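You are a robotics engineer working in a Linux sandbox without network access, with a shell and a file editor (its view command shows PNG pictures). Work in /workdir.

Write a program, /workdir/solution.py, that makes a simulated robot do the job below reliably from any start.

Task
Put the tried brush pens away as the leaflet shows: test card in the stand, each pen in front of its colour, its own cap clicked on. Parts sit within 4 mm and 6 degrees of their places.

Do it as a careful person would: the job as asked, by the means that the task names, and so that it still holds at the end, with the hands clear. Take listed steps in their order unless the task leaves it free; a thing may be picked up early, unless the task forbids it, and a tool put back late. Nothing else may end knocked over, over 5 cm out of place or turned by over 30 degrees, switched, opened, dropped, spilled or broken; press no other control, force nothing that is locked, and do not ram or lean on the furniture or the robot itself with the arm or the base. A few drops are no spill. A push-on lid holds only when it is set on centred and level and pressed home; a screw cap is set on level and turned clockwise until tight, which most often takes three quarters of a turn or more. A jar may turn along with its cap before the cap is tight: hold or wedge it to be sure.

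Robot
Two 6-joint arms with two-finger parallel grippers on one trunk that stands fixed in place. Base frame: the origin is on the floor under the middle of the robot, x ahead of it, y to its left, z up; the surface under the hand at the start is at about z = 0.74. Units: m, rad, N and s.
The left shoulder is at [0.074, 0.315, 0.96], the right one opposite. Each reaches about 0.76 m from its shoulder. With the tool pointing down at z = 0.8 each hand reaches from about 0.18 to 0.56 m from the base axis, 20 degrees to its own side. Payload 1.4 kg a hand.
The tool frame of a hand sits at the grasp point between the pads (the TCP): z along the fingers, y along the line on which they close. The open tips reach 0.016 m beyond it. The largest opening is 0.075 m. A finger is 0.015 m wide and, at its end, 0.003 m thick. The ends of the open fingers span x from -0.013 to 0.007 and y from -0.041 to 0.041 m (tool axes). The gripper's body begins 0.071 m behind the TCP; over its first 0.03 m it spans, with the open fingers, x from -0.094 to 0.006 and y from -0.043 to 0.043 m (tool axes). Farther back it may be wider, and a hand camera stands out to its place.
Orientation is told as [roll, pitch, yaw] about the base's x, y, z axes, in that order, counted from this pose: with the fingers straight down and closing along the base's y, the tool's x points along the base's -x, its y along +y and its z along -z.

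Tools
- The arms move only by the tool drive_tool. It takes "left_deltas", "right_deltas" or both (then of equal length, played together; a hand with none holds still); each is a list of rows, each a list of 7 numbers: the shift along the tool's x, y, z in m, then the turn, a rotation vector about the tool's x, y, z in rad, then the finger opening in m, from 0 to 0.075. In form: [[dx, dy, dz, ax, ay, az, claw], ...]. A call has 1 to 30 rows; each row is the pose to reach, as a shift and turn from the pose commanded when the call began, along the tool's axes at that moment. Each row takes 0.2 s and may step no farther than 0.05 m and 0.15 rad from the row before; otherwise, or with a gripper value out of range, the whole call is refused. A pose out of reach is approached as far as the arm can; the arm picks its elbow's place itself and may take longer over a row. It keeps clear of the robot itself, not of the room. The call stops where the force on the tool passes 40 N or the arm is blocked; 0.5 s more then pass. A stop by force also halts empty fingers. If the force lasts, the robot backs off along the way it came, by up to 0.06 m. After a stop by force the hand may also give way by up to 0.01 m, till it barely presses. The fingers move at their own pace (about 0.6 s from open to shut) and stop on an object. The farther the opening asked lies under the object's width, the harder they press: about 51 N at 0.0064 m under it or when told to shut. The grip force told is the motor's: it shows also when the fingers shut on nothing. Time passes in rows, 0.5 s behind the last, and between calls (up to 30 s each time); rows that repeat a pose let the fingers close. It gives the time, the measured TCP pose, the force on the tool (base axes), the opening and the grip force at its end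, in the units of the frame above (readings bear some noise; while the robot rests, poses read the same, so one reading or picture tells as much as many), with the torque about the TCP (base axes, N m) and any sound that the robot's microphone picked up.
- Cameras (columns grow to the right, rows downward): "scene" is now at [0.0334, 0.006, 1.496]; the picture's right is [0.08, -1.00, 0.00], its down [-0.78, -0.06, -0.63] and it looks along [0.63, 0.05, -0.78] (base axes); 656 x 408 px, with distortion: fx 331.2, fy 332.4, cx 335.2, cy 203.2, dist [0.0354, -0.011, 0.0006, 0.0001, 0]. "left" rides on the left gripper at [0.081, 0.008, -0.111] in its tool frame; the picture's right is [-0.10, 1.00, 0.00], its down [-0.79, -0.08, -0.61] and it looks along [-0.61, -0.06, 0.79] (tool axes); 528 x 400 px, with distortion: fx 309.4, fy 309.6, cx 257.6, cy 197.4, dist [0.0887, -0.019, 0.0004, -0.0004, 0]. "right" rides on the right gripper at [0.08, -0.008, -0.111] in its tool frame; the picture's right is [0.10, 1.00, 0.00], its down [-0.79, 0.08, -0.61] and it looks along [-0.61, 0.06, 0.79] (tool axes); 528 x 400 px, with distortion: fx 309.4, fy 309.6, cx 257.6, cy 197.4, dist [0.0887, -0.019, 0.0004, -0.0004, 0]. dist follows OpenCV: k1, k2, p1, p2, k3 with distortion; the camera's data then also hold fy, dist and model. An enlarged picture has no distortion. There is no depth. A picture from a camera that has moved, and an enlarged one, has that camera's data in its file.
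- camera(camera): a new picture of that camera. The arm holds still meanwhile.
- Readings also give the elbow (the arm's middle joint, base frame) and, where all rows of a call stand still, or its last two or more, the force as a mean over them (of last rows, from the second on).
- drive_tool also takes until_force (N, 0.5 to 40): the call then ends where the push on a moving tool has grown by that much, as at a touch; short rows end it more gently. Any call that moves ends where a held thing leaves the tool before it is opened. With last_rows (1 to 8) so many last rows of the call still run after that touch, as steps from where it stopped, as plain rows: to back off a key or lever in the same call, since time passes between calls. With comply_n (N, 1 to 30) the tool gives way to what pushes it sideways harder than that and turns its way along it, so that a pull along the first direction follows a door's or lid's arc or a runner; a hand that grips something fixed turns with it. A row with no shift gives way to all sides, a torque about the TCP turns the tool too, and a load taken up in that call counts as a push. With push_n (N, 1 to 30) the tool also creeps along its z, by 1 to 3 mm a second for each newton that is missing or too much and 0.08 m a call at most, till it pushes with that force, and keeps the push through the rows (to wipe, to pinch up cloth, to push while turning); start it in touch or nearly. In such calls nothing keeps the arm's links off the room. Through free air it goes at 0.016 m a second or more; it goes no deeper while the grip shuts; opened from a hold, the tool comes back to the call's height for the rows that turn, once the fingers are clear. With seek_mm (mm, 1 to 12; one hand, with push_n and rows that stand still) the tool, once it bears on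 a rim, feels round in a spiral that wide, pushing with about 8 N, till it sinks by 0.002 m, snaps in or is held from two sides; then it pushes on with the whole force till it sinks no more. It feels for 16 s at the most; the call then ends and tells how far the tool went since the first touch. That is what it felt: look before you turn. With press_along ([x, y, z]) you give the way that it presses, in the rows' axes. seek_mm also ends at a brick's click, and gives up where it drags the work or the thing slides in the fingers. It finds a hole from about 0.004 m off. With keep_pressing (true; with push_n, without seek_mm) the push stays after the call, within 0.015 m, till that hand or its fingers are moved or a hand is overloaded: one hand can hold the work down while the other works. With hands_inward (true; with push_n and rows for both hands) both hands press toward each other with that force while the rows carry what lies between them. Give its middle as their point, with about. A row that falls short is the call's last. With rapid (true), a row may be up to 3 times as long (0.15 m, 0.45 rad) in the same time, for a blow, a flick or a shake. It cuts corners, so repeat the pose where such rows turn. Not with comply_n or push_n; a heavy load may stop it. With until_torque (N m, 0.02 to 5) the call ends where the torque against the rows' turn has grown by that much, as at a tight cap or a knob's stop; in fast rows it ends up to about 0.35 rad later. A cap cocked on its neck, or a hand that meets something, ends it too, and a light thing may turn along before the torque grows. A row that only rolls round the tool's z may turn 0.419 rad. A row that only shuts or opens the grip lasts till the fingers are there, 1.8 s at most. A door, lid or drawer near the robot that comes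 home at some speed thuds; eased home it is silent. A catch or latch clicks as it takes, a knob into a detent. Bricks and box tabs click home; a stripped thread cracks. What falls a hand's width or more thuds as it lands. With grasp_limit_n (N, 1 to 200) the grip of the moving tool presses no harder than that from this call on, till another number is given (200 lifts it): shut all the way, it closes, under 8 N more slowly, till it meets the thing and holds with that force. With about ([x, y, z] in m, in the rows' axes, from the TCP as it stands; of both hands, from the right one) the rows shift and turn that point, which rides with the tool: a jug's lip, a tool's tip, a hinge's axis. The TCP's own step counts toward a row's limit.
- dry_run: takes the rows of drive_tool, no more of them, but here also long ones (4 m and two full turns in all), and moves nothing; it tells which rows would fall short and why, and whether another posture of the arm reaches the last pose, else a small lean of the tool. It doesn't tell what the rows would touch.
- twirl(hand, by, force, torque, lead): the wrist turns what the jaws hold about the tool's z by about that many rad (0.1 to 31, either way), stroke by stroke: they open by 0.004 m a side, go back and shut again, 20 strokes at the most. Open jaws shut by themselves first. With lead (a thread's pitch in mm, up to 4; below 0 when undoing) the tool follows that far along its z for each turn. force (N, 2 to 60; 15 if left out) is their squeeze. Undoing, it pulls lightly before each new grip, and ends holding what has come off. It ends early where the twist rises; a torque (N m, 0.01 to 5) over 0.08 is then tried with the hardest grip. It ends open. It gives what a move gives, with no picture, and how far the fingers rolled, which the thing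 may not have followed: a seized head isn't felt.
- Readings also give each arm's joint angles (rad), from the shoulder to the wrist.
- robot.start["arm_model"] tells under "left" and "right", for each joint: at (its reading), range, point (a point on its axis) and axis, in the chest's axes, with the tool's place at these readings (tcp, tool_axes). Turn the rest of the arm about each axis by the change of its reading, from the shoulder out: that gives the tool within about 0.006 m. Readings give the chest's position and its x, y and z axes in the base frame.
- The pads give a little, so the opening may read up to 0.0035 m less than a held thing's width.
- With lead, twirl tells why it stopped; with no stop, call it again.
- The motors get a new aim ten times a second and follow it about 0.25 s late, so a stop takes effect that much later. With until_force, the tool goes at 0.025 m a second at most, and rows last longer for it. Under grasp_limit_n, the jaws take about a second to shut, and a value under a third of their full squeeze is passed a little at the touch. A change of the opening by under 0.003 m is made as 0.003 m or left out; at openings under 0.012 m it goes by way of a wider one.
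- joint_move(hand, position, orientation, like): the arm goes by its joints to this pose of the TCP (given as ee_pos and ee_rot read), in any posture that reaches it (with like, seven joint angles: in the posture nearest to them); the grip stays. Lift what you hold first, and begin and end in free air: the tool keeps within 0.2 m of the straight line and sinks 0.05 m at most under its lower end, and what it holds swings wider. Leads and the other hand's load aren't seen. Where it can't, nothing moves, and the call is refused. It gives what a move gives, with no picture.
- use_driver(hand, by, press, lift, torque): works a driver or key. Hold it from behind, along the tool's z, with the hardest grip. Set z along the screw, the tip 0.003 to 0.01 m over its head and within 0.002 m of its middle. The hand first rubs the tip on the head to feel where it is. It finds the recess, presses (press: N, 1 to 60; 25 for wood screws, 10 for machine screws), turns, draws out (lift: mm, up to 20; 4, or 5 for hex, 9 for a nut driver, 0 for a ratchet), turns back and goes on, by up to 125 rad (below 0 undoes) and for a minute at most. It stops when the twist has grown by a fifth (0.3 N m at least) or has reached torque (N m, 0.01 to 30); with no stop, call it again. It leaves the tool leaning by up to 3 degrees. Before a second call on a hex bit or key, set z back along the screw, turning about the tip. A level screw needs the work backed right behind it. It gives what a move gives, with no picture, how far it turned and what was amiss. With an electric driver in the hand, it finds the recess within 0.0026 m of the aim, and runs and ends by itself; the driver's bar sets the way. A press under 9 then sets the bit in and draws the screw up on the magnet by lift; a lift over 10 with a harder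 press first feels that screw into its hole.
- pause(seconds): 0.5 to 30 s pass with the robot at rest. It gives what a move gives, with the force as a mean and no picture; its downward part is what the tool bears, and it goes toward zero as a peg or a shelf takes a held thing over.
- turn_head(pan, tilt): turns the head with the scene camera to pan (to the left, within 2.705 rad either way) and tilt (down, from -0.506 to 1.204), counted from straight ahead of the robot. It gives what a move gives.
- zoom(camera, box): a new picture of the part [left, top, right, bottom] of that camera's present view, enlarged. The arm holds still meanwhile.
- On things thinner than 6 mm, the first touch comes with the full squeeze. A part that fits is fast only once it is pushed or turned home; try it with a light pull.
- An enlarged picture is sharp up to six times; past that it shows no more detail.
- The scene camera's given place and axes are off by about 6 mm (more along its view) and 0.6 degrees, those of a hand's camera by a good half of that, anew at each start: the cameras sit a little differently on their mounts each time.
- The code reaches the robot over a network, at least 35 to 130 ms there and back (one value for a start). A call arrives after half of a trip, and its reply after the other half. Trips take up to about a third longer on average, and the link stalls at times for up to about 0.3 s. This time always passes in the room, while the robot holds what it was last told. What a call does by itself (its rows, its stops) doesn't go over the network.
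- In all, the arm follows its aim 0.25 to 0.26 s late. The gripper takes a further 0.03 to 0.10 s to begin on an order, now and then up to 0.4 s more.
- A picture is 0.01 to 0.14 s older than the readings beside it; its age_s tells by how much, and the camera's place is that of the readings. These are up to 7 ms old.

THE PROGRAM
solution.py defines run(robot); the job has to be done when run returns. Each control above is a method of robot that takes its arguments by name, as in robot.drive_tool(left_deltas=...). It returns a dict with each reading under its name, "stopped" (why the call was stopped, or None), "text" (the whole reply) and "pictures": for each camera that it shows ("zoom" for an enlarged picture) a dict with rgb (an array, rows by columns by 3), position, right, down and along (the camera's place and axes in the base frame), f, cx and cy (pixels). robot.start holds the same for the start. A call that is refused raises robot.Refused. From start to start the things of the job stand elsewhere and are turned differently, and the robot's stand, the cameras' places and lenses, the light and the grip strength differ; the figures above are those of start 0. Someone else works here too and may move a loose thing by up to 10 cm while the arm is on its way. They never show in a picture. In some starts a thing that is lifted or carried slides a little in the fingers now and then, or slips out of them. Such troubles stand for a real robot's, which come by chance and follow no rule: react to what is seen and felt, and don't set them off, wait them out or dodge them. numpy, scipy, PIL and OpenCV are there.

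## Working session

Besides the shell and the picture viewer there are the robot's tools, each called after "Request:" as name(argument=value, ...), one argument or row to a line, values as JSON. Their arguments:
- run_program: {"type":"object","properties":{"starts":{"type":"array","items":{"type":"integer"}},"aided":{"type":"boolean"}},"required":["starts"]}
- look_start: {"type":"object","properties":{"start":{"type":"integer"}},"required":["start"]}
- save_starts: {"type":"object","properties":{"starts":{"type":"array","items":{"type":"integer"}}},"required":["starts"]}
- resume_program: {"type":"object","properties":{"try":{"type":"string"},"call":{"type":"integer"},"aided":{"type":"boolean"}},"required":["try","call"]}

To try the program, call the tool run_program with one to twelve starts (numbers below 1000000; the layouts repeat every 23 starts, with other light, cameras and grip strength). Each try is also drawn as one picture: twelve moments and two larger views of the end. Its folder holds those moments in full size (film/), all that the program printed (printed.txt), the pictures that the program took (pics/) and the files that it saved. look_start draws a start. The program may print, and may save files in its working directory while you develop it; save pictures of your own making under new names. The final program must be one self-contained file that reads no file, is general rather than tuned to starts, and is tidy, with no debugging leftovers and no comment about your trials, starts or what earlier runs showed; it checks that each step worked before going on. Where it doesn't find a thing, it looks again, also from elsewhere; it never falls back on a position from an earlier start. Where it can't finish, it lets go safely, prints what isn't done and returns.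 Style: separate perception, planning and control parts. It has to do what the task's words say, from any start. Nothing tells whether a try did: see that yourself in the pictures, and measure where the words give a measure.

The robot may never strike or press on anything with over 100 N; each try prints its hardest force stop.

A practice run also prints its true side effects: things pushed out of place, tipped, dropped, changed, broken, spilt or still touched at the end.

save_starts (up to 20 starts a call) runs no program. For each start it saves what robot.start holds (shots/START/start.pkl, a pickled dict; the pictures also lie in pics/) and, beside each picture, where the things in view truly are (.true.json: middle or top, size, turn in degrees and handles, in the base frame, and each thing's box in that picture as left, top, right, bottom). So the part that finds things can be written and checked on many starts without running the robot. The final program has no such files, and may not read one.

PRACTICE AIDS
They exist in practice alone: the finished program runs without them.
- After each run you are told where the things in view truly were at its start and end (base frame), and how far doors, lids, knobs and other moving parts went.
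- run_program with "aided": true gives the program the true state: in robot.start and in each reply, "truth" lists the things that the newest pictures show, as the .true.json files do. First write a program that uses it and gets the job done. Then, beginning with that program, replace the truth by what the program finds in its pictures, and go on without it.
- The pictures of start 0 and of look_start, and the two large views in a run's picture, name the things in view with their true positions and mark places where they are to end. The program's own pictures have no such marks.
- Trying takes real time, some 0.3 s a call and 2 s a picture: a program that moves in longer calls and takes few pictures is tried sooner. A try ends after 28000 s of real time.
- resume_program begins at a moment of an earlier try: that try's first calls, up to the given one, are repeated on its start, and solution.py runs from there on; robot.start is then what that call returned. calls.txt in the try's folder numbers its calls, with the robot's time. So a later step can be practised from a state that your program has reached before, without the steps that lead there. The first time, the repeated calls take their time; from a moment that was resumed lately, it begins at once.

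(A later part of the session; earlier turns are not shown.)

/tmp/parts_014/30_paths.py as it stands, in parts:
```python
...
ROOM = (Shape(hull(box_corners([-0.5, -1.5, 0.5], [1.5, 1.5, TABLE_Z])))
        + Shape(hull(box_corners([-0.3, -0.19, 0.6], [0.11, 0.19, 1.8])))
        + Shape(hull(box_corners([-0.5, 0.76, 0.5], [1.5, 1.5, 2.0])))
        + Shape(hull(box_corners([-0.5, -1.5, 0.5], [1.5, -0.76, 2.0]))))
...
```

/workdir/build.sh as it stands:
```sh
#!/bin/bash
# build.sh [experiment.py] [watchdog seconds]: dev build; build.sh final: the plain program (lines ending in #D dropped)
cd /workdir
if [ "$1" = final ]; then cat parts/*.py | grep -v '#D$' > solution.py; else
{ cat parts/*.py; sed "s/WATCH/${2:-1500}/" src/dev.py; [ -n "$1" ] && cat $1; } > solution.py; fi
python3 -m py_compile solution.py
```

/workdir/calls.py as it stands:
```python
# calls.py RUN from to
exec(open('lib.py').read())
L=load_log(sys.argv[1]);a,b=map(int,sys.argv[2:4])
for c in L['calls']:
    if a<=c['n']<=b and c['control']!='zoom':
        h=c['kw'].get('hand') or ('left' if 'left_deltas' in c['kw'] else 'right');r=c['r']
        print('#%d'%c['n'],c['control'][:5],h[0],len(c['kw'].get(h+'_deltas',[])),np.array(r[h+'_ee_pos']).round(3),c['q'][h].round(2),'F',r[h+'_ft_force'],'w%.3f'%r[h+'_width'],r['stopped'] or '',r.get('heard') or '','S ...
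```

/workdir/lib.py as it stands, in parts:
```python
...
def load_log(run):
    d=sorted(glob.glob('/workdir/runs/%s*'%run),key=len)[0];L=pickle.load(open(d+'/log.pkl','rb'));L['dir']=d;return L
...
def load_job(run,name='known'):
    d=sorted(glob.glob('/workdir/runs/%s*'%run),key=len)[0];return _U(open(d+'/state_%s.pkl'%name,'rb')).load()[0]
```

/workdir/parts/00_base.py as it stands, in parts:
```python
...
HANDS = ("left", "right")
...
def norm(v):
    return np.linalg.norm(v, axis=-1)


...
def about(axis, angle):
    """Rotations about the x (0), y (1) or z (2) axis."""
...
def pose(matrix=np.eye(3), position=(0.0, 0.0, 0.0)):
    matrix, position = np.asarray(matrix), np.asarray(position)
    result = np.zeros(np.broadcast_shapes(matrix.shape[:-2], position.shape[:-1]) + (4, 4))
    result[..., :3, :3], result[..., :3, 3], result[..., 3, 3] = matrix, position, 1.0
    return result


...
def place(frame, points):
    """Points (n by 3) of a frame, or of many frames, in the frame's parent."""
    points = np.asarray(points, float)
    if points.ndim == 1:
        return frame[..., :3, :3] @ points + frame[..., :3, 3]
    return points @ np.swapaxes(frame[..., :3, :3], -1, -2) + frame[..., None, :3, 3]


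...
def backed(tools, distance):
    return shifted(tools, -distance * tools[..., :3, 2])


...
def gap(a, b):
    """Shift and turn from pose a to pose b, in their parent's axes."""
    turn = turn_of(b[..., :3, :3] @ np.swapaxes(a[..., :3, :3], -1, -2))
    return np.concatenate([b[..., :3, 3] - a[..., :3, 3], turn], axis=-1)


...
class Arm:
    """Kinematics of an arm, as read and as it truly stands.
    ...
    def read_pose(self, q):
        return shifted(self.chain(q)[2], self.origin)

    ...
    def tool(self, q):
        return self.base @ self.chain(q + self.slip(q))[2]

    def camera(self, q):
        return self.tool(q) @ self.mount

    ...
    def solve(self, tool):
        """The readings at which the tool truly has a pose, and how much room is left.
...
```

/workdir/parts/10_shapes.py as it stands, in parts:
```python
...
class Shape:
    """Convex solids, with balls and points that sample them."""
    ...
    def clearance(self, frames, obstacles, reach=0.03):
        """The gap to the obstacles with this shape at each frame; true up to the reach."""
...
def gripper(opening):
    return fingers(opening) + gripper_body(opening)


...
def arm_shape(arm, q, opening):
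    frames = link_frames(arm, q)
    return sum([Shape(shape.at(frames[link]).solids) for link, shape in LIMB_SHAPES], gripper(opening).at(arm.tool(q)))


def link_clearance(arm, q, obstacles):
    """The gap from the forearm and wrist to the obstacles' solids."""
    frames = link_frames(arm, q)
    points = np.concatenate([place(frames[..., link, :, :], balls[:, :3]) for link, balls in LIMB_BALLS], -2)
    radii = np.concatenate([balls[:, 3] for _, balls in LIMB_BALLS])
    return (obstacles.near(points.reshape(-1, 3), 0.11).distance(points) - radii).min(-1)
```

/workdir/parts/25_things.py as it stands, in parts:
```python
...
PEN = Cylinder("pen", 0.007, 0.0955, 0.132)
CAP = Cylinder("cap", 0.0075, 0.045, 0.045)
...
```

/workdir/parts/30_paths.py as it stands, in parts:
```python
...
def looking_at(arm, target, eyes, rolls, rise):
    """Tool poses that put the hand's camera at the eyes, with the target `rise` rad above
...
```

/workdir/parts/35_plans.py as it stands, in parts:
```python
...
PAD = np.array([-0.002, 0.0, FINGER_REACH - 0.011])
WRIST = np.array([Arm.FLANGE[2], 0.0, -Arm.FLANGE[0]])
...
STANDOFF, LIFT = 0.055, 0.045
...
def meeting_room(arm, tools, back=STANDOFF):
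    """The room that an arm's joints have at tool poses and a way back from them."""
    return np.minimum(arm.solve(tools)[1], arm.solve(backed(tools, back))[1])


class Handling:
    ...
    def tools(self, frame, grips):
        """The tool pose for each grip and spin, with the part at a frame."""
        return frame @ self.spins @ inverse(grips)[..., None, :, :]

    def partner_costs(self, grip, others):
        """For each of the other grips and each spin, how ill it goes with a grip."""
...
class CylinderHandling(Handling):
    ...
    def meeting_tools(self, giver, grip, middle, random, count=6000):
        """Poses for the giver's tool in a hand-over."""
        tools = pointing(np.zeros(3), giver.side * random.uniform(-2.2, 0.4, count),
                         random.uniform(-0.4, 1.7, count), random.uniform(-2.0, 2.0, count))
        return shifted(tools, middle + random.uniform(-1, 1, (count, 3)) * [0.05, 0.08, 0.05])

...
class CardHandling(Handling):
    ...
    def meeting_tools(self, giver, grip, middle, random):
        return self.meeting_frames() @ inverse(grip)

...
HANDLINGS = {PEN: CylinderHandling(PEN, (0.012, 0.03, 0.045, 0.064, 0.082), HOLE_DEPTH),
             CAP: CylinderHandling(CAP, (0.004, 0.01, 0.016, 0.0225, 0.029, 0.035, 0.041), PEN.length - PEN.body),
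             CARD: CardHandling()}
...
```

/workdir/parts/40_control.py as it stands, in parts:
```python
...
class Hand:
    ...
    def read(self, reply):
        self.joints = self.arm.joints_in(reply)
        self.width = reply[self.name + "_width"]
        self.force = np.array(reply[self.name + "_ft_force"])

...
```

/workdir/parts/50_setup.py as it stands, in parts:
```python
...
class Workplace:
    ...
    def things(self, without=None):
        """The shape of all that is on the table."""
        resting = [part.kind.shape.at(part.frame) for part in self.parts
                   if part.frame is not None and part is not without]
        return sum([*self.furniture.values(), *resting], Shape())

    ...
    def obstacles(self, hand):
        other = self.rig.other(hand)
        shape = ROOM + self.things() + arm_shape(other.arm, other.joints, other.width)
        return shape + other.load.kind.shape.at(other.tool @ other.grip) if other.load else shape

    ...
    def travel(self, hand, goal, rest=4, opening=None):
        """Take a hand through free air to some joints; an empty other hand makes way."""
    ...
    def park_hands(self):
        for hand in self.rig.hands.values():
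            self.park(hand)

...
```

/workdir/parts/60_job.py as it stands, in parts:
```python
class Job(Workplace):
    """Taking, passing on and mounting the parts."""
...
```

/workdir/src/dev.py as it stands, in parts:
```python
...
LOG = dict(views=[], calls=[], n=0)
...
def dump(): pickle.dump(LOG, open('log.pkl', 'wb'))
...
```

```bash
cd /workdir; cat > sync.py <<'E'
exec(open('lib.py').read())
for run in sys.argv[1:]:
    L=load_log(run);C={c['n']:c for c in L['calls']};a={n:Arm(n) for n in HANDS};bad={n:False for n in HANDS};last={}
    for s in L['sends']:
        h=s['hand'];r=s['rows']
        if len(r)<2 or norm(r[-1]-r[-2])>1e-9: continue
        d=norm(gap(a[h].read_pose(s['q']),a[h].read_pose(r[-1]))[:3]);F=norm(C[s['n']]['r'][h+'_ft_force'])
        if F<7:
            b=d>(0.008 if bad[h] else 0.013)
            if b!=bad[h]: print(run,h,'#%d'%s['n'],'off' if b else 'ok',round(d*1e3),(r[-1]-s['q']).round(3),'prev',last.get(h))
            bad[h]=b;last[h]=s['n']
E
python3 sync.py 018_start{0,5,7,10,13,21} | head -30
```

```text
018_start0 left #592 off 17 [-0.027 -0.025  0.014 -0.019 -0.016 -0.014] prev 569
018_start10 right #549 off 20 [-0.02  -0.068  0.04   0.024  0.022 -0.037] prev 545
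018_start21 left #345 off 74 [ 0.006 -0.138 -0.093  0.227  0.039 -0.016] prev 317
```

```bash
cd /workdir; python3 calls.py 018_start0 566 594 | cut -c1-140; awk -F'[# ]' '$2>=560 && $2<=600' runs/018_start0/notes.txt | cut -c1-100 | uniq | head -14; cat > /tmp/a.py <<'E'
exec(open('lib.py').read())
L=load_log('018_start0');C={c['n']:c for c in L['calls']}
for s in L['sends']:
    if 565<s['n']<594 and s['hand']=='left': print(s['n'],len(s['rows']),(s['rows'][-1]-s['q']).round(3),s['rows'].min(0).round(2),s['rows'].max(0).round(2))
E
python3 /tmp/a.py
```

```text
#566 drive l 4 [0.534 0.112 0.891] [-0.56  0.92  0.93  1.13  0.8  -1.19] F [-1.3, 0.9, -0.3] w0.014   
#567 drive l 2 [0.533 0.111 0.891] [-0.56  0.92  0.93  1.13  0.8  -1.19] F [2.5, -1.8, 0.2] w0.025   
#568 drive l 9 [0.512 0.096 0.918] [-0.61  0.91  0.84  1.3   0.8  -1.27] F [-2.7, 2.6, -0.5] w0.025   
#569 drive l 26 [0.208 0.513 0.997] [0.92 0.18 1.58 1.45 0.05 0.07] F [1.3, 0.8, 0.3] w0.025   
#570 drive r 22 [ 0.332 -0.489  0.984] [-0.66  0.24  1.53  1.23  0.22 -0.5 ] F [2.0, -0.9, 0.7] w0.035   
#571 drive r 10 [ 0.208 -0.526  1.001] [-0.99  0.15  1.58  1.4   0.02 -0.07] F [0.7, -1.4, 0.1] w0.035   
#579 drive r 28 [ 0.413 -0.056  0.844] [ 0.61  0.66  1.47  0.86  0.19 -0.9 ] F [-3.2, -0.7, 0.1] w0.035   
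#582 drive r 16 [ 0.429 -0.046  0.835] [ 0.4   0.68  1.59  0.72  0.82 -1.36] F [0.0, 0.3, 1.4] w0.032   
#584 drive r 11 [ 0.421 -0.026  0.812] [ 0.45  0.73  1.61  0.6   0.81 -1.28] F [-1.6, -0.7, 0.8] w0.032   
#585 drive r 8 [ 0.42  -0.025  0.812] [ 0.45  0.73  1.61  0.6   0.81 -1.28] F [1.6, 0.2, -0.2] w0.032   
#586 drive r 11 [ 0.415 -0.007  0.792] [ 0.49  0.78  1.62  0.51  0.81 -1.22] F [-1.5, -0.8, 1.8] w0.032   
#587 drive r 2 [ 0.415 -0.006  0.792] [ 0.49  0.78  1.62  0.5   0.81 -1.22] F [1.9, -1.0, 3.6] w0.014   
#588 drive r 12 [ 0.415 -0.006  0.836] [ 0.49  0.69  1.58  0.64  0.8  -1.22] F [0.2, -1.2, -0.6] w0.014   
#591 drive r 29 [0.523 0.068 0.934] [ 0.77  0.89  0.86  0.75 -0.49  0.62] F [-0.6, -0.6, 1.1] w0.014   
#592 drive l 27 [0.513 0.203 0.998] [-0.03  0.67  0.92  1.37 -0.76  1.24] F [-3.5, 0.0, -1.5] w0.025   
#560 1147s   sight l1.8:40/48 s3.7:0/0 r1.7:41/45 1 [ 0.4 -0.2  0.1 -1.7  1.7  1.8] err[1 3 1] tilt 
#562 1154s   down [-0.8  0.9 -0.5] [ 0.8  0.3 -0.2] [-2.8  1.6 -0.1]
#564 1157s   press 10 [ 1.3 -1.5 11.4] [] ([0.533, 0.106, 0.871], 1)
#565 1158s   press 16 [-2.2  1.6 14.2] ['snap'] ([0.532, 0.106, 0.87], 1)
#568 1162s   left ([0.532, 0.108, 0.87], 0)
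#568 1162s DONE green cap True ([0.532, 0.108, 0.87], 0)
#572 1176s stand [0. 0. 0.]
#580 1184s seek orange cap 1.94 err[-1  1 -2] tilt 90.2/90
#583 1188s   seen True (array([-2.4,  3.1, -3.1]), 'err[0 0 0] tilt 0.6/0')
#583 1188s pick blue cap right 0.12 phi-135 s41 0.033 dip 45
#586 1197s   close_in right miss [1.4 1.7 2.3]
#590 1201s   grip phi-135 s39 -> phi-134 s38 1 0.94 err[0 1 2] tilt 1.2/1
#590 1201s mount right 0.13 phi-134 s38
#595 1214s   sight r1.8:36/41 s2.6:0/0 l2.1:31/33 1 [ 0.2 -0.1 -0.3 -0.4 -4.1  0.4] err[ 3 -3  0] ti
566 4 [-0.002 -0.003  0.002  0.003  0.001  0.   ] [-0.56  0.92  0.93  1.13  0.72 -1.19] [-0.56  0.94  0.94  1.14  0.8  -1.19]
567 2 [-0.    -0.002 -0.     0.004  0.001  0.002] [-0.56  0.92  0.93  1.13  0.8  -1.19] [-0.56  0.92  0.93  1.13  0.8  -1.19]
568 9 [-0.029  0.009 -0.056  0.058  0.015 -0.037] [-0.64  0.9   0.78  1.15  0.81 -1.3 ] [-0.56  0.92  0.93  1.36  0.82 -1.2 ]
569 26 [-0.009 -0.036  0.027  0.008 -0.021  0.011] [-0.62  0.14  0.79  1.36  0.03 -1.25] [0.91 0.9  1.61 1.46 0.79 0.08]
592 27 [-0.027 -0.025  0.014 -0.019 -0.016 -0.014] [-0.05  0.16  0.94  1.35 -0.77  0.11] [0.9  0.65 1.6  1.45 0.01 1.23]
```

```bash
cd /workdir; cat > /tmp/a.py <<'E'
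exec(open('lib.py').read())
job=load_job('018_start7','pen');A={n:h.arm for n,h in job.rig.hands.items()};O=ROOM+job.things();rng=job.random
def G(phi,s): return pose(about(1,np.radians(phi)),PAD)@pose(position=[0,0,-s/1e3])
for kind,g,a,b in ((CAP,'right',(60,2),(-150,35)),(CAP,'right',(60,2),(-135,41)),(CAP,'right',(-89,37),(45,4)),(CAP,'left',(59,4),(-135,35)),(CAP,'left',(59,4),(150,41)),(CAP,'right',(90,4),(-150,35)),(CAP,'right',(120,41),(-45,4)),(PEN,'left',(-60,45),(-150,82)),(PEN,'left',(-60,45),(180,82)),(PEN,'right',(91,45),(150,82))):
    H=HANDLINGS[kind];giver,taker=A[g],A[HANDS[g=='left']];grip,new=G(*a),G(*b)
    fits=H.partner_costs(grip,new[None])[0];sp=np.flatnonzero(fits<fits.min()+.3)
    first=H.meeting_tools(giver,grip,job.middle,rng);s=rng.choice(sp,len(first));second=first@H.tools(grip,new)[s]
    r1,r2=meeting_room(giver,first)>.1,meeting_room(taker,second)>.1;ok=np.flatnonzero(r1&r2)[:150];n=np.zeros(4,int);good=0
    for i in ok:
        J=giver.solve(first[i])[0],taker.solve(second[i])[0];f=np.zeros(4,bool);f[0]=kind.shape.clearance(first[i]@grip,O)<.015
        for arm,q,p,pq in ((giver,J[0],taker,J[1]),(taker,J[1],giver,J[0])):
            way=arm.solve(backed(arm.tool(q),np.array([[0.0],[0.015],[0.03],[STANDOFF]])))[0];opp=arm_shape(p,pq,H.wide);sh=gripper(H.wide)
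            f[1:]|=[clearance(arm,way,sh,O).min()<.015,link_clearance(arm,way,opp).min()<.02,sh.clearance(arm.tool(way[1:]),opp).min()<.002]
        n+=f;good+=not f.any()
    print(kind.name,a,b,'spins',len(sp),np.isfinite(fits).sum(),'angle %.0f'%np.degrees(np.arccos(H.tools(grip,new)[sp][:,2,2])).mean(),'reach',r1.sum(),(r1&r2).sum(),'of',len(ok),'fail',n,'good',good,'x',first[ok,0,3].mean().round(2) if len(ok) else '')
E
python3 /tmp/a.py
```

```text
cap (60, 2) (-150, 35) spins 17 24 angle 118 reach 2902 1 of 1 fail [0 1 0 0] good 0 x 0.36
cap (60, 2) (-135, 41) spins 24 24 angle 114 reach 2876 7 of 7 fail [0 7 0 0] good 0 x 0.33
cap (-89, 37) (45, 4) spins 13 19 angle 108 reach 2892 59 of 59 fail [ 0 59  0  0] good 0 x 0.34
cap (59, 4) (-135, 35) spins 14 19 angle 113 reach 2809 6 of 6 fail [0 6 0 0] good 0 x 0.33
cap (59, 4) (150, 41) spins 24 24 angle 119 reach 2897 84 of 84 fail [ 0 82  0  0] good 2 x 0.35
cap (90, 4) (-150, 35) spins 8 21 angle 86 reach 2824 54 of 54 fail [ 0 54  0  0] good 0 x 0.33
cap (120, 41) (-45, 4) spins 3 7 angle 162 reach 2837 12 of 12 fail [0 7 0 0] good 5 x 0.34
pen (-60, 45) (-150, 82) spins 11 24 angle 122 reach 2873 198 of 150 fail [  0 125   1   0] good 25 x 0.34
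pen (-60, 45) (180, 82) spins 18 24 angle 120 reach 2846 230 of 150 fail [  0 133   0   0] good 17 x 0.34
pen (91, 45) (150, 82) spins 17 19 angle 100 reach 2822 118 of 118 fail [  0 115   4   0] good 3 x 0.35
```

```bash
cd /workdir; cat > /tmp/b.py <<'E'
exec(open('lib.py').read())
job=load_job('018_start7','pen');A={n:h.arm for n,h in job.rig.hands.items()};rng=job.random
H=HANDLINGS[PEN];a=A['left']
T=H.meeting_tools(a,None,job.middle,rng,3000);T=T[meeting_room(a,T)>.1];Tb=backed(T,STANDOFF);q=a.solve(Tb)[0];sh=gripper(.034)
trunk=Shape(ROOM.solids[1]);W=place(Tb,WRIST)
print(len(T),[(sh.clearance(Tb,o)<.015).mean().round(2) for o in (trunk,job.things())],[(link_clearance(a,q,o)<.015).mean().round(2) for o in (trunk,job.things())])
bad=link_clearance(a,q,trunk)<.015;print(np.percentile(q[bad,0],[5,50,95]),np.percentile(q[~bad,0],[5,50,95]),np.percentile(q[bad,1],[5,50,95]),np.percentile(W[bad],[5,50,95],axis=0))
E
python3 /tmp/b.py; python3 -c "
import pickle;s=pickle.load(open('/workdir/shots/0/start.pkl','rb'));print([k for k in s if k not in ('pictures',)]); print({k:v for k,v in s['arm_model'].items() if k not in ('left','right')})"
```

```text
1463 [np.float64(0.17), np.float64(0.0)] [np.float64(0.74), np.float64(0.0)]
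[-1.3554 -0.9357 -0.5831] [-0.8506 -0.4539 -0.1791] [-0.3641  0.1204  0.5106] [[ 0.1183 -0.0659  0.9966]
 [ 0.2335  0.058   1.1165]
 [ 0.3407  0.1663  1.1927]]
['stopped', 'text', 'time', 'left_ee_pos', 'left_ee_rot', 'left_ft_force', 'left_torque', 'left_width', 'left_finger_force', 'left_joint angles', 'left_elbow', 'right_ee_pos', 'right_ee_rot', 'right_ft_force', 'right_torque', 'right_width', 'right_finger_force', 'right_joint angles', 'right_elbow', 'chest position', 'chest axes', 'head pan, tilt', 'arm_model']
{}
```

```bash
cd /workdir; cat > e13.py <<'E'
def run(robot):
    job = Job(robot); rig = job.rig; job.park_hands(); hand = rig.hands['left']; arm = hand.arm; r = job.random
    for target, want in (([0, 0, 1.15], [0.5, 0.1, 1.15]), ([0, 0, 1.15], [0.35, 0.45, 1.2])):
        eyes = np.array(want) + r.normal(0, 0.07, (40000, 3))
        tools = looking_at(arm, np.array(target), eyes, r.uniform(-3.2, 3.2, len(eyes)), r.uniform(0.0, 0.3, len(eyes)))
        q, room = arm.solve(tools); ok = room > 0.05; q, eyes = q[ok], eyes[ok]
        ok = clearance(arm, q, gripper(.075), job.obstacles(hand)) > 0.02; q, eyes = q[ok], eyes[ok]
        if not len(q): print('none'); continue
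        job.travel(hand, q[np.argmin(norm(eyes - want))]); p = robot.camera(camera='left')['pictures']['left']
        pickle.dump((p, hand.joints), open('trunk%d.pkl' % LOG['n'], 'wb'))
E
./build.sh e13.py 300
```

```text
(no output)
```

Request:
run_program(
  starts=[0],
)

```text
start 0: the program crashed; ended at 7 s after 4 calls; force stops 0; side effects: none; picture: runs/019_start0/film.png
truly, at the start (base frame, m): pen test card middle [0.577, -0.154, 0.808], turned -85.0 degrees; red brush pen middle [0.553, 0.522, 0.76], turned -92.0 degrees; orange brush pen middle [0.547, 0.363, 0.76], turned -92.0 degrees; yellow brush pen middle [0.55, 0.443, 0.76], turned -92.0 degrees; green brush pen middle [0.554, 0.562, 0.76], turned -92.0 degrees; blue brush pen middle [0.548, 0.403, 0.76], turned -92.0 degrees; purple brush pen middle [0.551, 0.482, 0.76], turned -92.0 degrees; red pen cap middle [0.358, -0.084, 0.77], turned -128.0 degrees; orange pen cap middle [0.424, -0.062, 0.755], turned 123.0 degrees; yellow pen cap middle [0.389, -0.045, 0.77], turned -128.0 degrees; green pen cap middle [0.398, -0.115, 0.77], turned -128.0 degrees; blue pen cap middle [0.42, -0.005, 0.77], turned -128.0 degrees; purple pen cap middle [0.459, -0.036, 0.77], turned -128.0 degrees; notched pen rest middle [0.533, 0.463, 0.749], turned -92.0 degrees; wooden peg board middle [0.409, -0.06, 0.75], turned -128.0 degrees
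truly, at the end (base frame, m): pen test card middle [0.577, -0.154, 0.808], turned -85.0 degrees; red brush pen middle [0.553, 0.522, 0.76], turned -92.0 degrees; orange brush pen middle [0.547, 0.363, 0.76], turned -92.0 degrees; yellow brush pen middle [0.55, 0.443, 0.76], turned -92.0 degrees; green brush pen middle [0.554, 0.562, 0.76], turned -92.0 degrees; blue brush pen middle [0.548, 0.403, 0.76], turned -92.0 degrees; purple brush pen middle [0.551, 0.482, 0.76], turned -92.0 degrees; red pen cap middle [0.358, -0.084, 0.77], turned -128.0 degrees; orange pen cap middle [0.424, -0.062, 0.755], turned 123.0 degrees; yellow pen cap middle [0.389, -0.045, 0.77], turned -128.0 degrees; green pen cap middle [0.398, -0.115, 0.77], turned -128.0 degrees; blue pen cap middle [0.42, -0.005, 0.77], turned -128.0 degrees; purple pen cap middle [0.459, -0.036, 0.77], turned -128.0 degrees; notched pen rest middle [0.533, 0.463, 0.749], turned -92.0 degrees
Traceback (most recent call last):
  File "solution.py", line 2604, in run
    ok = clearance(arm, q, gripper(.075), job.obstacles(hand)) > 0.02; q, eyes = q[ok], eyes[ok]
         ~~~~~~~~~^^^^^^^^^^^^^^^^^^^^^^^^^^^^^^^^^^^^^^^^^^^^
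  File "solution.py", line 1179, in clearance
    return np.minimum(shape.clearance(arm.tool(q), obstacles, reach), link_clearance(arm, q, obstacles))
                                                                      ~~~~~~~~~~~~~~^^^^^^^^^^^^^^^^^^^
  File "solution.py", line 469, in link_clearance
    return (obstacles.near(points.reshape(-1, 3), 0.11).distance(points) - radii).min(-1)
            ~~~~~~~~~~~~~~^^^^^^^^^^^^^^^^^^^^^^^^^^^^^
  File "solution.py", line 350, in near
    low, high = points.min(0), points.max(0)
                ~~~~~~~~~~^^^
ValueError: zero-size array to reduction operation minimum which has no identity
```

```bash
cd /workdir && wc -l parts/*.py && cat build.sh && cat e12.py && cat ed.py && ls runs | tail -20
```

```text
   300 parts/00_base.py
   169 parts/10_shapes.py
   365 parts/20_vision.py
   329 parts/25_things.py
   123 parts/30_paths.py
   394 parts/35_plans.py
   192 parts/40_control.py
   254 parts/50_setup.py
   410 parts/60_job.py
  2536 total
#!/bin/bash
# build.sh [experiment.py] [watchdog seconds]: dev build; build.sh final: the plain program (lines ending in #D dropped)
cd /workdir
if [ "$1" = final ]; then cat parts/*.py | grep -v '#D$' > solution.py; else
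{ cat parts/*.py; sed "s/WATCH/${2:-1500}/" src/dev.py; [ -n "$1" ] && cat $1; } > solution.py; fi
python3 -m py_compile solution.py
_run = run
def run(robot):
    LOG['card'] = 1
    try: _run(robot)
    except Exception: print(traceback.format_exc()[-400:]); note(traceback.format_exc()[-900:])
    finally: dump()
def sub(f,a,b,n=1):
    f='/workdir/parts/'+f; s=open(f).read(); assert s.count(a)>=1,(f,a); open(f,'w').write(s.replace(a,b) if n==0 else s.replace(a,b,n))
def cut(f,a,b,new):
    f='/workdir/parts/'+f; s=open(f).read(); i=s.index(a); j=s.index(b,i+1) if b else len(s); open(f,'w').write(s[:i]+new+s[j:])
012_start0
012_start5
013_start0
014_start0
014_start5
015_start0
015_start14
016_start0
016_start14
017_start10
017_start11
017_start22
017_start5
018_start0
018_start10
018_start13
018_start21
018_start5
018_start7
019_start0
```

```bash
cd /workdir && cat parts/00_base.py parts/10_shapes.py
```

```text
"""Put the brush pens away: card into the stand, pens into their holes, caps on.

The file has five parts: geometry, perception, planning, control and the job.
The world frame is the base frame as the head camera sees it, levelled on the stand.
"""
import collections
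import contextlib
import functools
import itertools
import math

import cv2
import numpy as np
from scipy.optimize import least_squares
from scipy.sparse.csgraph import dijkstra
from scipy.spatial import ConvexHull
from scipy.spatial.transform import Rotation

# =============================================================================
# Geometry: the parts, rigid motions and the arms
# =============================================================================

HANDS = ("left", "right")
UP = np.array([0.0, 0.0, 1.0])
TABLE_Z = 0.74
STAND_Z = 0.78

# The stand's frame lies on its top, in the middle of the row of holes.
HOLES = np.array([[0.0, 0.042 * (2.5 - i), 0.0] for i in range(6)])
HOLE_RADIUS, HOLE_DEPTH = 0.0073, 0.029
SLOT_X, SLOT_WIDTH, SLOT_DEPTH = 0.0457, 0.004, 0.029
STAND_FRONT, STAND_BACK, STAND_LENGTH = -0.0251, 0.0606, 0.276

CARD_LENGTH, CARD_HEIGHT, CARD_THICKNESS = 0.250, 0.124, 0.003


class Setback(Exception):
    """A step did not work out; it may be tried again."""


def unit(v):
    v = np.asarray(v, float)
    return v / np.maximum(np.linalg.norm(v, axis=-1, keepdims=True), 1e-12)


def norm(v):
    return np.linalg.norm(v, axis=-1)


def dot(a, b):
    return (np.asarray(a) * np.asarray(b)).sum(-1)


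def across(v, axis):
    """The part of v that is square to a unit axis."""
    return v - dot(v, axis)[..., None] * axis


def rotation(v):
    v = np.array(v, float)
    return Rotation.from_rotvec(v.reshape(-1, 3)).as_matrix().reshape(v.shape + (3,))


def turn_of(matrix):
    return Rotation.from_matrix(matrix.reshape(-1, 3, 3)).as_rotvec().reshape(matrix.shape[:-1])


def about(axis, angle):
    """Rotations about the x (0), y (1) or z (2) axis."""
    angle = np.asarray(angle, float)
    i, j = (axis + 1) % 3, (axis + 2) % 3
    matrix = np.zeros(angle.shape + (3, 3))
    matrix[..., axis, axis] = 1.0
    matrix[..., i, i] = matrix[..., j, j] = np.cos(angle)
    matrix[..., j, i] = np.sin(angle)
    matrix[..., i, j] = -np.sin(angle)
    return matrix


def turn_between(a, b):
    """The least rotation that takes the direction a to b."""
    axis = np.cross(a, b)
    return rotation(unit(axis) * math.atan2(norm(axis), dot(a, b)))


def pose(matrix=np.eye(3), position=(0.0, 0.0, 0.0)):
    matrix, position = np.asarray(matrix), np.asarray(position)
    result = np.zeros(np.broadcast_shapes(matrix.shape[:-2], position.shape[:-1]) + (4, 4))
    result[..., :3, :3], result[..., :3, 3], result[..., 3, 3] = matrix, position, 1.0
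    return result


def axes(x, y, z):
    return np.stack(np.broadcast_arrays(x, y, z), axis=-1)


def upright_on(z, position):
    """A pose with the given z axis."""
    z = unit(z)
    x = unit(across(np.eye(3)[np.argmin(abs(z))], z))
    return pose(axes(x, np.cross(z, x), z), position)


def inverse(frame):
    back = np.swapaxes(frame[..., :3, :3], -1, -2)
    return pose(back, -(back @ frame[..., :3, 3:])[..., 0])


def place(frame, points):
    """Points (n by 3) of a frame, or of many frames, in the frame's parent."""
    points = np.asarray(points, float)
    if points.ndim == 1:
        return frame[..., :3, :3] @ points + frame[..., :3, 3]
    return points @ np.swapaxes(frame[..., :3, :3], -1, -2) + frame[..., None, :3, 3]


def shifted(frame, offset):
    return pose(frame[..., :3, :3], frame[..., :3, 3] + offset)


def backed(tools, distance):
    return shifted(tools, -distance * tools[..., :3, 2])


def nudge(x):
    """The pose made of a shift x[:3] and a rotation vector x[3:]."""
    return pose(rotation(x[..., 3:]), x[..., :3])


def gap(a, b):
    """Shift and turn from pose a to pose b, in their parent's axes."""
    turn = turn_of(b[..., :3, :3] @ np.swapaxes(a[..., :3, :3], -1, -2))
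    return np.concatenate([b[..., :3, 3] - a[..., :3, 3], turn], axis=-1)


def between(a, b, share):
    step = gap(a, b) * np.asarray(share)[..., None]
    return pose(rotation(step[..., 3:]) @ a[:3, :3], a[:3, 3] + step[..., :3])


def squared_up(frame):
    u, _, vt = np.linalg.svd(frame[:3, :3])
    return pose(u @ vt, frame[:3, 3])


TOOL_DOWN = np.diag([-1.0, 1.0, -1.0])
TOOL_AHEAD = np.array([[0.0, 0.0, 1.0], [0.0, 1.0, 0.0], [-1.0, 0.0, 0.0]])


def pointing(position, yaw, pitch, roll=0.0):
    """A tool pose from its heading, its dip below the level and its roll."""
    return pose(about(2, yaw) @ about(1, pitch) @ about(0, roll) @ TOOL_AHEAD, position)


def reported_pose(reply, hand):
    matrix = Rotation.from_euler("xyz", reply[hand + "_ee_rot"]).as_matrix()
    return pose(matrix @ TOOL_DOWN, reply[hand + "_ee_pos"])


def picture_pose(picture):
    return squared_up(pose(axes(picture["right"], picture["down"], picture["along"]),
                           picture["position"]))


class Arm:
    """Kinematics of an arm, as read and as it truly stands.

    Joints: yaw, shoulder, elbow, wrist pitch, wrist yaw, roll. The errors are those of
    the base (6), the joints' zeros (6), their sag per N m (6) and the camera's mount (6).
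    """

    JOINT_AXES = (2, 1, 1, 1, 2, 0)
    LINKS = np.array([[0, 0, 0], [0.02, 0, 0], [0, 0, 0.264], [0.245, 0, 0.06],
                      [0.074, 0, 0], [0, 0, 0]])
    FLANGE = np.array([0.1663, 0.0, -0.044])
    STRAIGHT_ELBOW = math.atan2(0.06, 0.245)
    LOW = np.array([-2.2, -1.536, STRAIGHT_ELBOW + 0.09, -1.536, -1.536, -2.059])
    HIGH = np.array([2.2, 2.059, 3.054, 1.536, 1.536, 2.059])
    MASSES = np.array([1.47, 0.98, 0.47, 0.4, 0.7])
    USUAL_ERRORS = np.r_[np.zeros(12), 0, 0.001, 0.0003, 0.0085, 0.0095, 0.009, np.zeros(6)]
    STIFFNESS = np.array([350.0, 350.0, 350.0, 13.0, 14.0, 15.0])
    PLAY = np.array([0.0, 0.0, 0.0, 0.0025, 0.0025, 0.0025])
    ERROR_SPREAD = np.r_[[0.014] * 3, [0.015] * 3, 0.02, 0.02, 0.02, 0.05, 0.05, 0.05,
                         1e-6, 0.0004, 0.0006, 0.002, 0.003, 0.002, [0.002] * 3, [0.005] * 3]

    def __init__(self, hand):
        self.hand = hand
        self.side = 1.0 if hand == "left" else -1.0
        self.origin = np.array([0.06, 0.3 * self.side, 0.96])
        self.errors = self.USUAL_ERRORS.copy()
        side = self.side
        self.given_mount = squared_up(pose(
            [[-0.0976 * side, -0.7869, -0.6094], [0.9952, -0.0773 * side, -0.0597 * side],
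             [0.0, -0.6123, 0.7906]], [0.0805, 0.0077 * side, -0.1104]))

    # ---- as read

    def chain(self, q):
        """Each link's rotation and joint point from the arm's origin, and the tool's pose."""
        q = np.asarray(q, float) - [0, 0, math.pi / 2, 0, 0, 0]
        matrix, point = np.eye(3), np.zeros(q.shape[:-1] + (3,))
        matrices, points = [], []
        for i, axis in enumerate(self.JOINT_AXES):
            point = point + matrix @ self.LINKS[i]
            matrix = matrix @ about(axis, q[..., i])
            matrices.append(matrix)
            points.append(point)
        tool = pose(matrix @ TOOL_AHEAD, point + matrix @ self.FLANGE)
        return np.stack(matrices, -3), np.stack(points, -2), tool

    def joint_axes(self, matrices):
        return np.stack([matrices[..., i, :, a] for i, a in enumerate(self.JOINT_AXES)], -2)

    def read_pose(self, q):
        return shifted(self.chain(q)[2], self.origin)

    def jacobian(self, q, point=(0.0, 0.0, 0.0)):
        """How a point of the tool shifts and turns with each joint (6 by 6)."""
        matrices, points, tool = self.chain(q)
        directions = self.joint_axes(matrices)
        return np.hstack([np.cross(directions, place(tool, point) - points), directions]).T

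    def joints_in(self, reply):
        """The joint angles of a reply, sharpened with its finer tool pose."""
        j, side = reply[self.hand + "_joint angles"], self.side
        q = np.array([-side * j[0], j[1], j[3], j[4], side * (j[5] - math.pi / 2), -side * j[6]])
        weights = np.array([3.0, 3.0, 3.0, 1.0, 1.0, 1.0])
        miss = weights * gap(self.read_pose(q), reported_pose(reply, self.hand))
        matrix = weights[:, None] * self.jacobian(q)
        return q + np.linalg.solve(matrix.T @ matrix + np.eye(6), matrix.T @ miss)

    def joint_list(self, q):
        """Joint angles in the robot's own order and signs."""
        side = self.side
        return [float(v) for v in (-side * q[0], q[1], 0.0, q[2], q[3],
                                   math.pi / 2 + side * q[4], -side * q[5])]

    def inverse_kinematics(self, tool):
        """Joints for tool poses given from the arm's origin, and the reach left over."""
        x, z = tool[..., :3, 0], tool[..., :3, 2]
        wrist = tool[..., :3, 3] - self.FLANGE[0] * z + self.FLANGE[2] * x
        yaw = np.arctan2(wrist[..., 1], wrist[..., 0])
        c, s = np.cos(yaw), np.sin(yaw)
        wrist_yaw = np.arcsin(np.clip(z[..., 1] * c - z[..., 0] * s, -1, 1))
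        dip = np.arctan2(-z[..., 2], z[..., 0] * c + z[..., 1] * s)
        back = np.stack([np.sin(dip) * c, np.sin(dip) * s, np.cos(dip)], -1)
        roll = np.arctan2(dot(x, np.cross(back, z)), -dot(x, back))
        out = norm(wrist[..., :2]) - self.LINKS[1, 0] - self.LINKS[4, 0] * np.cos(dip)
        rise = wrist[..., 2] + self.LINKS[4, 0] * np.sin(dip)
        upper, fore, span = norm(self.LINKS[2]), norm(self.LINKS[3]), np.hypot(out, rise)
        bend = np.arccos(np.clip((span ** 2 - upper ** 2 - fore ** 2) / (2 * upper * fore), -1, 1))
        shoulder = np.arctan2(out, rise) - np.arctan2(fore * np.sin(bend), upper + fore * np.cos(bend))
        elbow = bend + self.STRAIGHT_ELBOW
        pitch = (dip - shoulder - elbow + 1.5 * math.pi) % (2 * math.pi) - math.pi
        return np.stack([yaw, shoulder, elbow, pitch, wrist_yaw, roll], -1), upper + fore - span

    # ---- as it truly stands

    def weight_torques(self, q):
        matrices, points, tool = self.chain(q)
        middles = np.concatenate([(points[..., 1:4, :] + points[..., 2:5, :]) / 2, points[..., 4:5, :],
                                  place(tool, [[-0.035, 0.0, -0.09]])], -2)
        weights = 9.81 * np.cumsum(self.MASSES[::-1])[::-1]
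        moments = 9.81 * np.flip(np.cumsum(np.flip(middles * self.MASSES[:, None], -2), -2), -2)
        levers = moments - weights[:, None] * points[..., 1:, :]
        torques = dot(np.cross(levers, -UP), self.joint_axes(matrices)[..., 1:, :])
        return np.concatenate([np.zeros(torques.shape[:-1] + (1,)), torques], -1)

    def slip(self, q):
        """How far each joint truly stands beyond its reading."""
        torques = self.weight_torques(q)
        return self.errors[6:12] + self.errors[12:18] * torques + self.PLAY * np.tanh(torques / 0.1)

    @property
    def base(self):
        return shifted(nudge(self.errors[:6]), self.origin)

    @property
    def mount(self):
        return self.given_mount @ nudge(self.errors[18:])

    def tool(self, q):
        return self.base @ self.chain(q + self.slip(q))[2]

    def camera(self, q):
        return self.tool(q) @ self.mount

    def strain(self, q, point, force):
        """How far beyond q the joints must be told to go for a point of the tool to push."""
        return (force @ self.jacobian(q, point)[:3]) * (1 / self.STIFFNESS + self.USUAL_ERRORS[12:18])

    def solve(self, tool):
        """The readings at which the tool truly has a pose, and how much room is left.

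        The room is the least distance to a joint's end in rad; it is negative out of reach.
        """
        true, spare = self.inverse_kinematics(inverse(self.base) @ tool)
        q = true - self.slip(true)
        room = np.minimum(np.minimum(q, true) - self.LOW, self.HIGH - np.maximum(q, true)).min(-1)
        return q, np.where(spare > 0, room, np.minimum(room, 10 * spare))


# ---- shapes, for hiding things in pictures and for keeping clear of them

SIDES = 10


def hull(corners):
    """The planes round some corners, as SIDES rows of normal and offset."""
    planes = np.unique(ConvexHull(corners).equations.round(5), axis=0)
    return planes[np.arange(max(SIDES, len(planes))) % len(planes)]


def box_corners(low, high):
    return np.array(list(itertools.product(*zip(low, high))), float)


def chain_of_balls(start, end, radius, spacing):
    """Rows of centre and radius along a line."""
    count = max(2, int(math.ceil(norm(np.subtract(end, start)) / spacing)) + 1)
    return np.c_[np.linspace(start, end, count), np.full(count, radius)]


class Shape:
    """Convex solids, with balls and points that sample them."""

    def __init__(self, solids=(), balls=()):
        self.solids = np.reshape(solids, (-1, SIDES, 4))
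        self.balls = np.reshape(balls, (-1, 4))

    def __add__(self, other):
        return Shape(np.concatenate([self.solids, other.solids]), np.vstack([self.balls, other.balls]))

    def at(self, frame):
        normals = self.solids[..., :3] @ frame[:3, :3].T
        offsets = self.solids[..., 3] - normals @ frame[:3, 3]
        return Shape(np.concatenate([normals, offsets[..., None]], -1),
                     np.c_[place(frame, self.balls[:, :3]), self.balls[:, 3]])

    def distance(self, points):
        """A lower bound of each point's distance to the solids; negative inside."""
        flat = points.reshape(-1, 3).T.astype(np.float32)
        nearest = np.full(flat.shape[1], 1.0, np.float32)
        for planes in self.solids.astype(np.float32):
            np.minimum(nearest, (planes[:, :3] @ flat + planes[:, 3:]).max(0), out=nearest)
        return nearest.reshape(points.shape[:-1])

    def near(self, points, reach):
        """What lies within reach of the box round some points."""
        low, high = points.min(0), points.max(0)
        outside = np.maximum(np.maximum(low - self.balls[:, :3], self.balls[:, :3] - high), 0)
        nearest = (np.minimum(self.solids[..., :3] * low, self.solids[..., :3] * high).sum(-1)
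                   + self.solids[..., 3]).max(-1)
        return Shape(self.solids[nearest < reach], self.balls[norm(outside) < reach + self.balls[:, 3]])

    def clearance(self, frames, obstacles, reach=0.03):
        """The gap to the obstacles with this shape at each frame; true up to the reach."""
        flat = frames.reshape(-1, 4, 4)
        gaps = np.full(len(flat), reach)
        for first in range(0, len(flat), 64):
            some = flat[first:first + 64]
            points = place(some, self.balls[:, :3])
            close = obstacles.near(points.reshape(-1, 3), reach + self.balls[:, 3].max())
            out = (close.distance(points) - self.balls[:, 3]).min(1)
            back = self.distance(place(inverse(some), close.balls[:, :3])) - close.balls[:, 3]
            gaps[first:first + 64] = np.minimum(out, back.min(1, initial=reach))
        return gaps.reshape(frames.shape[:-2])

    def hides(self, eye, points, margin=0.0):
        """Which points the solids, grown by a margin, hide from the eye."""
        hidden = np.zeros(len(points), bool)
        for planes in self.solids:
            start = planes[:, :3] @ eye + planes[:, 3] - margin
            if start.max() < 0:
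                continue
            slope = (points - eye) @ planes[:, :3].T
            cross = -start / np.where(abs(slope) < 1e-9, 1e-9, slope)
            enter = np.where(slope < -1e-9, cross, 0.0).max(1)
            leave = np.where(slope >= -1e-9, cross, 1.0).min(1)
            hidden |= enter < np.minimum(leave, 1.0)
        return hidden


def block(low, high, spacing=0.015):
    """A box, sampled along its edges."""
    corners = box_corners(low, high)
    edges = [chain_of_balls(a, b, 0.0, spacing) for a, b in itertools.combinations(corners, 2)
             if np.count_nonzero(a - b) == 1]
    return Shape(hull(corners), np.unique(np.vstack(edges).round(5), axis=0))


def rod(start, end, radius):
    """A cylinder with flat ends."""
    length = norm(np.subtract(end, start))
    angles = np.arange(SIDES - 2) * 2 * math.pi / (SIDES - 2)
    ring = np.c_[np.cos(angles), np.sin(angles), 0 * angles]
    planes = np.vstack([np.c_[ring, np.full(len(ring), -radius)], [0, 0, -1, 0], [0, 0, 1, -length]])
    inset = min(radius, length / 2)
    balls = [chain_of_balls([0, 0, inset], [0, 0, length - inset], radius, max(radius, 0.007))]
    balls += [np.c_[ring * radius + [0, 0, z], 0 * angles] for z in (0.0, length)]
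    return Shape(planes, np.vstack(balls)).at(upright_on(np.subtract(end, start), start))


FINGER_REACH = 0.016


@functools.lru_cache(maxsize=None)
def fingers_of(millimetres):
    tip = np.array([[x, y, FINGER_REACH] for y in (0.0, 0.003) for x in (0.008, -0.012)])
    root = np.array([[x, y, -0.055] for y in (0.0, 0.030) for x in (0.014, -0.094)])
    solids, points = [], []
    for side in (1.0, -1.0):
        near, far = ((corners + [0, millimetres / 2000, 0]) * [1, side, 1] for corners in (tip, root))
        solids.append(hull(np.vstack([near, far])))
        for share in (0.0, 0.1, 0.22, 0.4, 0.7):
            a, b, c, d = near + share * (far - near)
            points += [a, b, c, d, (c + d) / 2]
    return Shape(solids, np.c_[points, np.zeros(len(points))])


def fingers(opening):
    """The two fingers in the tool frame."""
    return fingers_of(round(opening * 1000))


@functools.lru_cache(maxsize=None)
def gripper_body_of(half_width):
    return (block([-0.094, -half_width, -0.092], [0.014, half_width, -0.055], 0.06)
            + block([0.074, -0.024, -0.138], [0.106, 0.024, -0.106], 0.05)
            + Shape(hull(box_corners([-0.014, -0.014, -0.134], [0.074, 0.014, -0.118])),
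                    chain_of_balls([0.0, 0, -0.126], [0.07, 0, -0.126], 0.012, 0.025))
            + Shape(rod([-0.044, 0, -0.092], [-0.044, 0, -0.17], 0.036).solids,
                    chain_of_balls([-0.044, 0, -0.11], [-0.044, 0, -0.17], 0.036, 0.03)))


def gripper_body(opening):
    """Body, camera and motor in the tool frame."""
    return gripper_body_of(round(max(0.05, opening / 2 + 0.034), 3))


def gripper(opening):
    return fingers(opening) + gripper_body(opening)


# Upper arm, forearm, wrist and its motor: the link, the ends in its frame, and the radius.
LIMBS = ((1, [0, 0, -0.03], [0, 0, 0.3], 0.052), (2, [-0.02, 0, 0.05], [0.275, 0, 0.06], 0.042),
         (3, [-0.02, 0, 0], [0.11, 0, 0], 0.046), (3, [0.074, 0, 0], [0.074, 0, 0.098], 0.039))
LIMB_SHAPES = [(link, rod(start, end, radius)) for link, start, end, radius in LIMBS]
LIMB_BALLS = [(2, chain_of_balls([0.02, 0, 0.05], [0.245, 0, 0.06], 0.042, 0.04)),
              (3, chain_of_balls([0, 0, 0], [0.074, 0, 0], 0.046, 0.08)),
              (3, chain_of_balls([0.074, 0, 0.035], [0.074, 0, 0.065], 0.041, 0.04))]


def link_frames(arm, q):
    matrices, points, _ = arm.chain(q + arm.slip(q))
    return arm.base @ pose(matrices, points)


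def arm_shape(arm, q, opening):
    frames = link_frames(arm, q)
    return sum([Shape(shape.at(frames[link]).solids) for link, shape in LIMB_SHAPES], gripper(opening).at(arm.tool(q)))


def link_clearance(arm, q, obstacles):
    """The gap from the forearm and wrist to the obstacles' solids."""
    frames = link_frames(arm, q)
    points = np.concatenate([place(frames[..., link, :, :], balls[:, :3]) for link, balls in LIMB_BALLS], -2)
    radii = np.concatenate([balls[:, 3] for _, balls in LIMB_BALLS])
    return (obstacles.near(points.reshape(-1, 3), 0.11).distance(points) - radii).min(-1)
```

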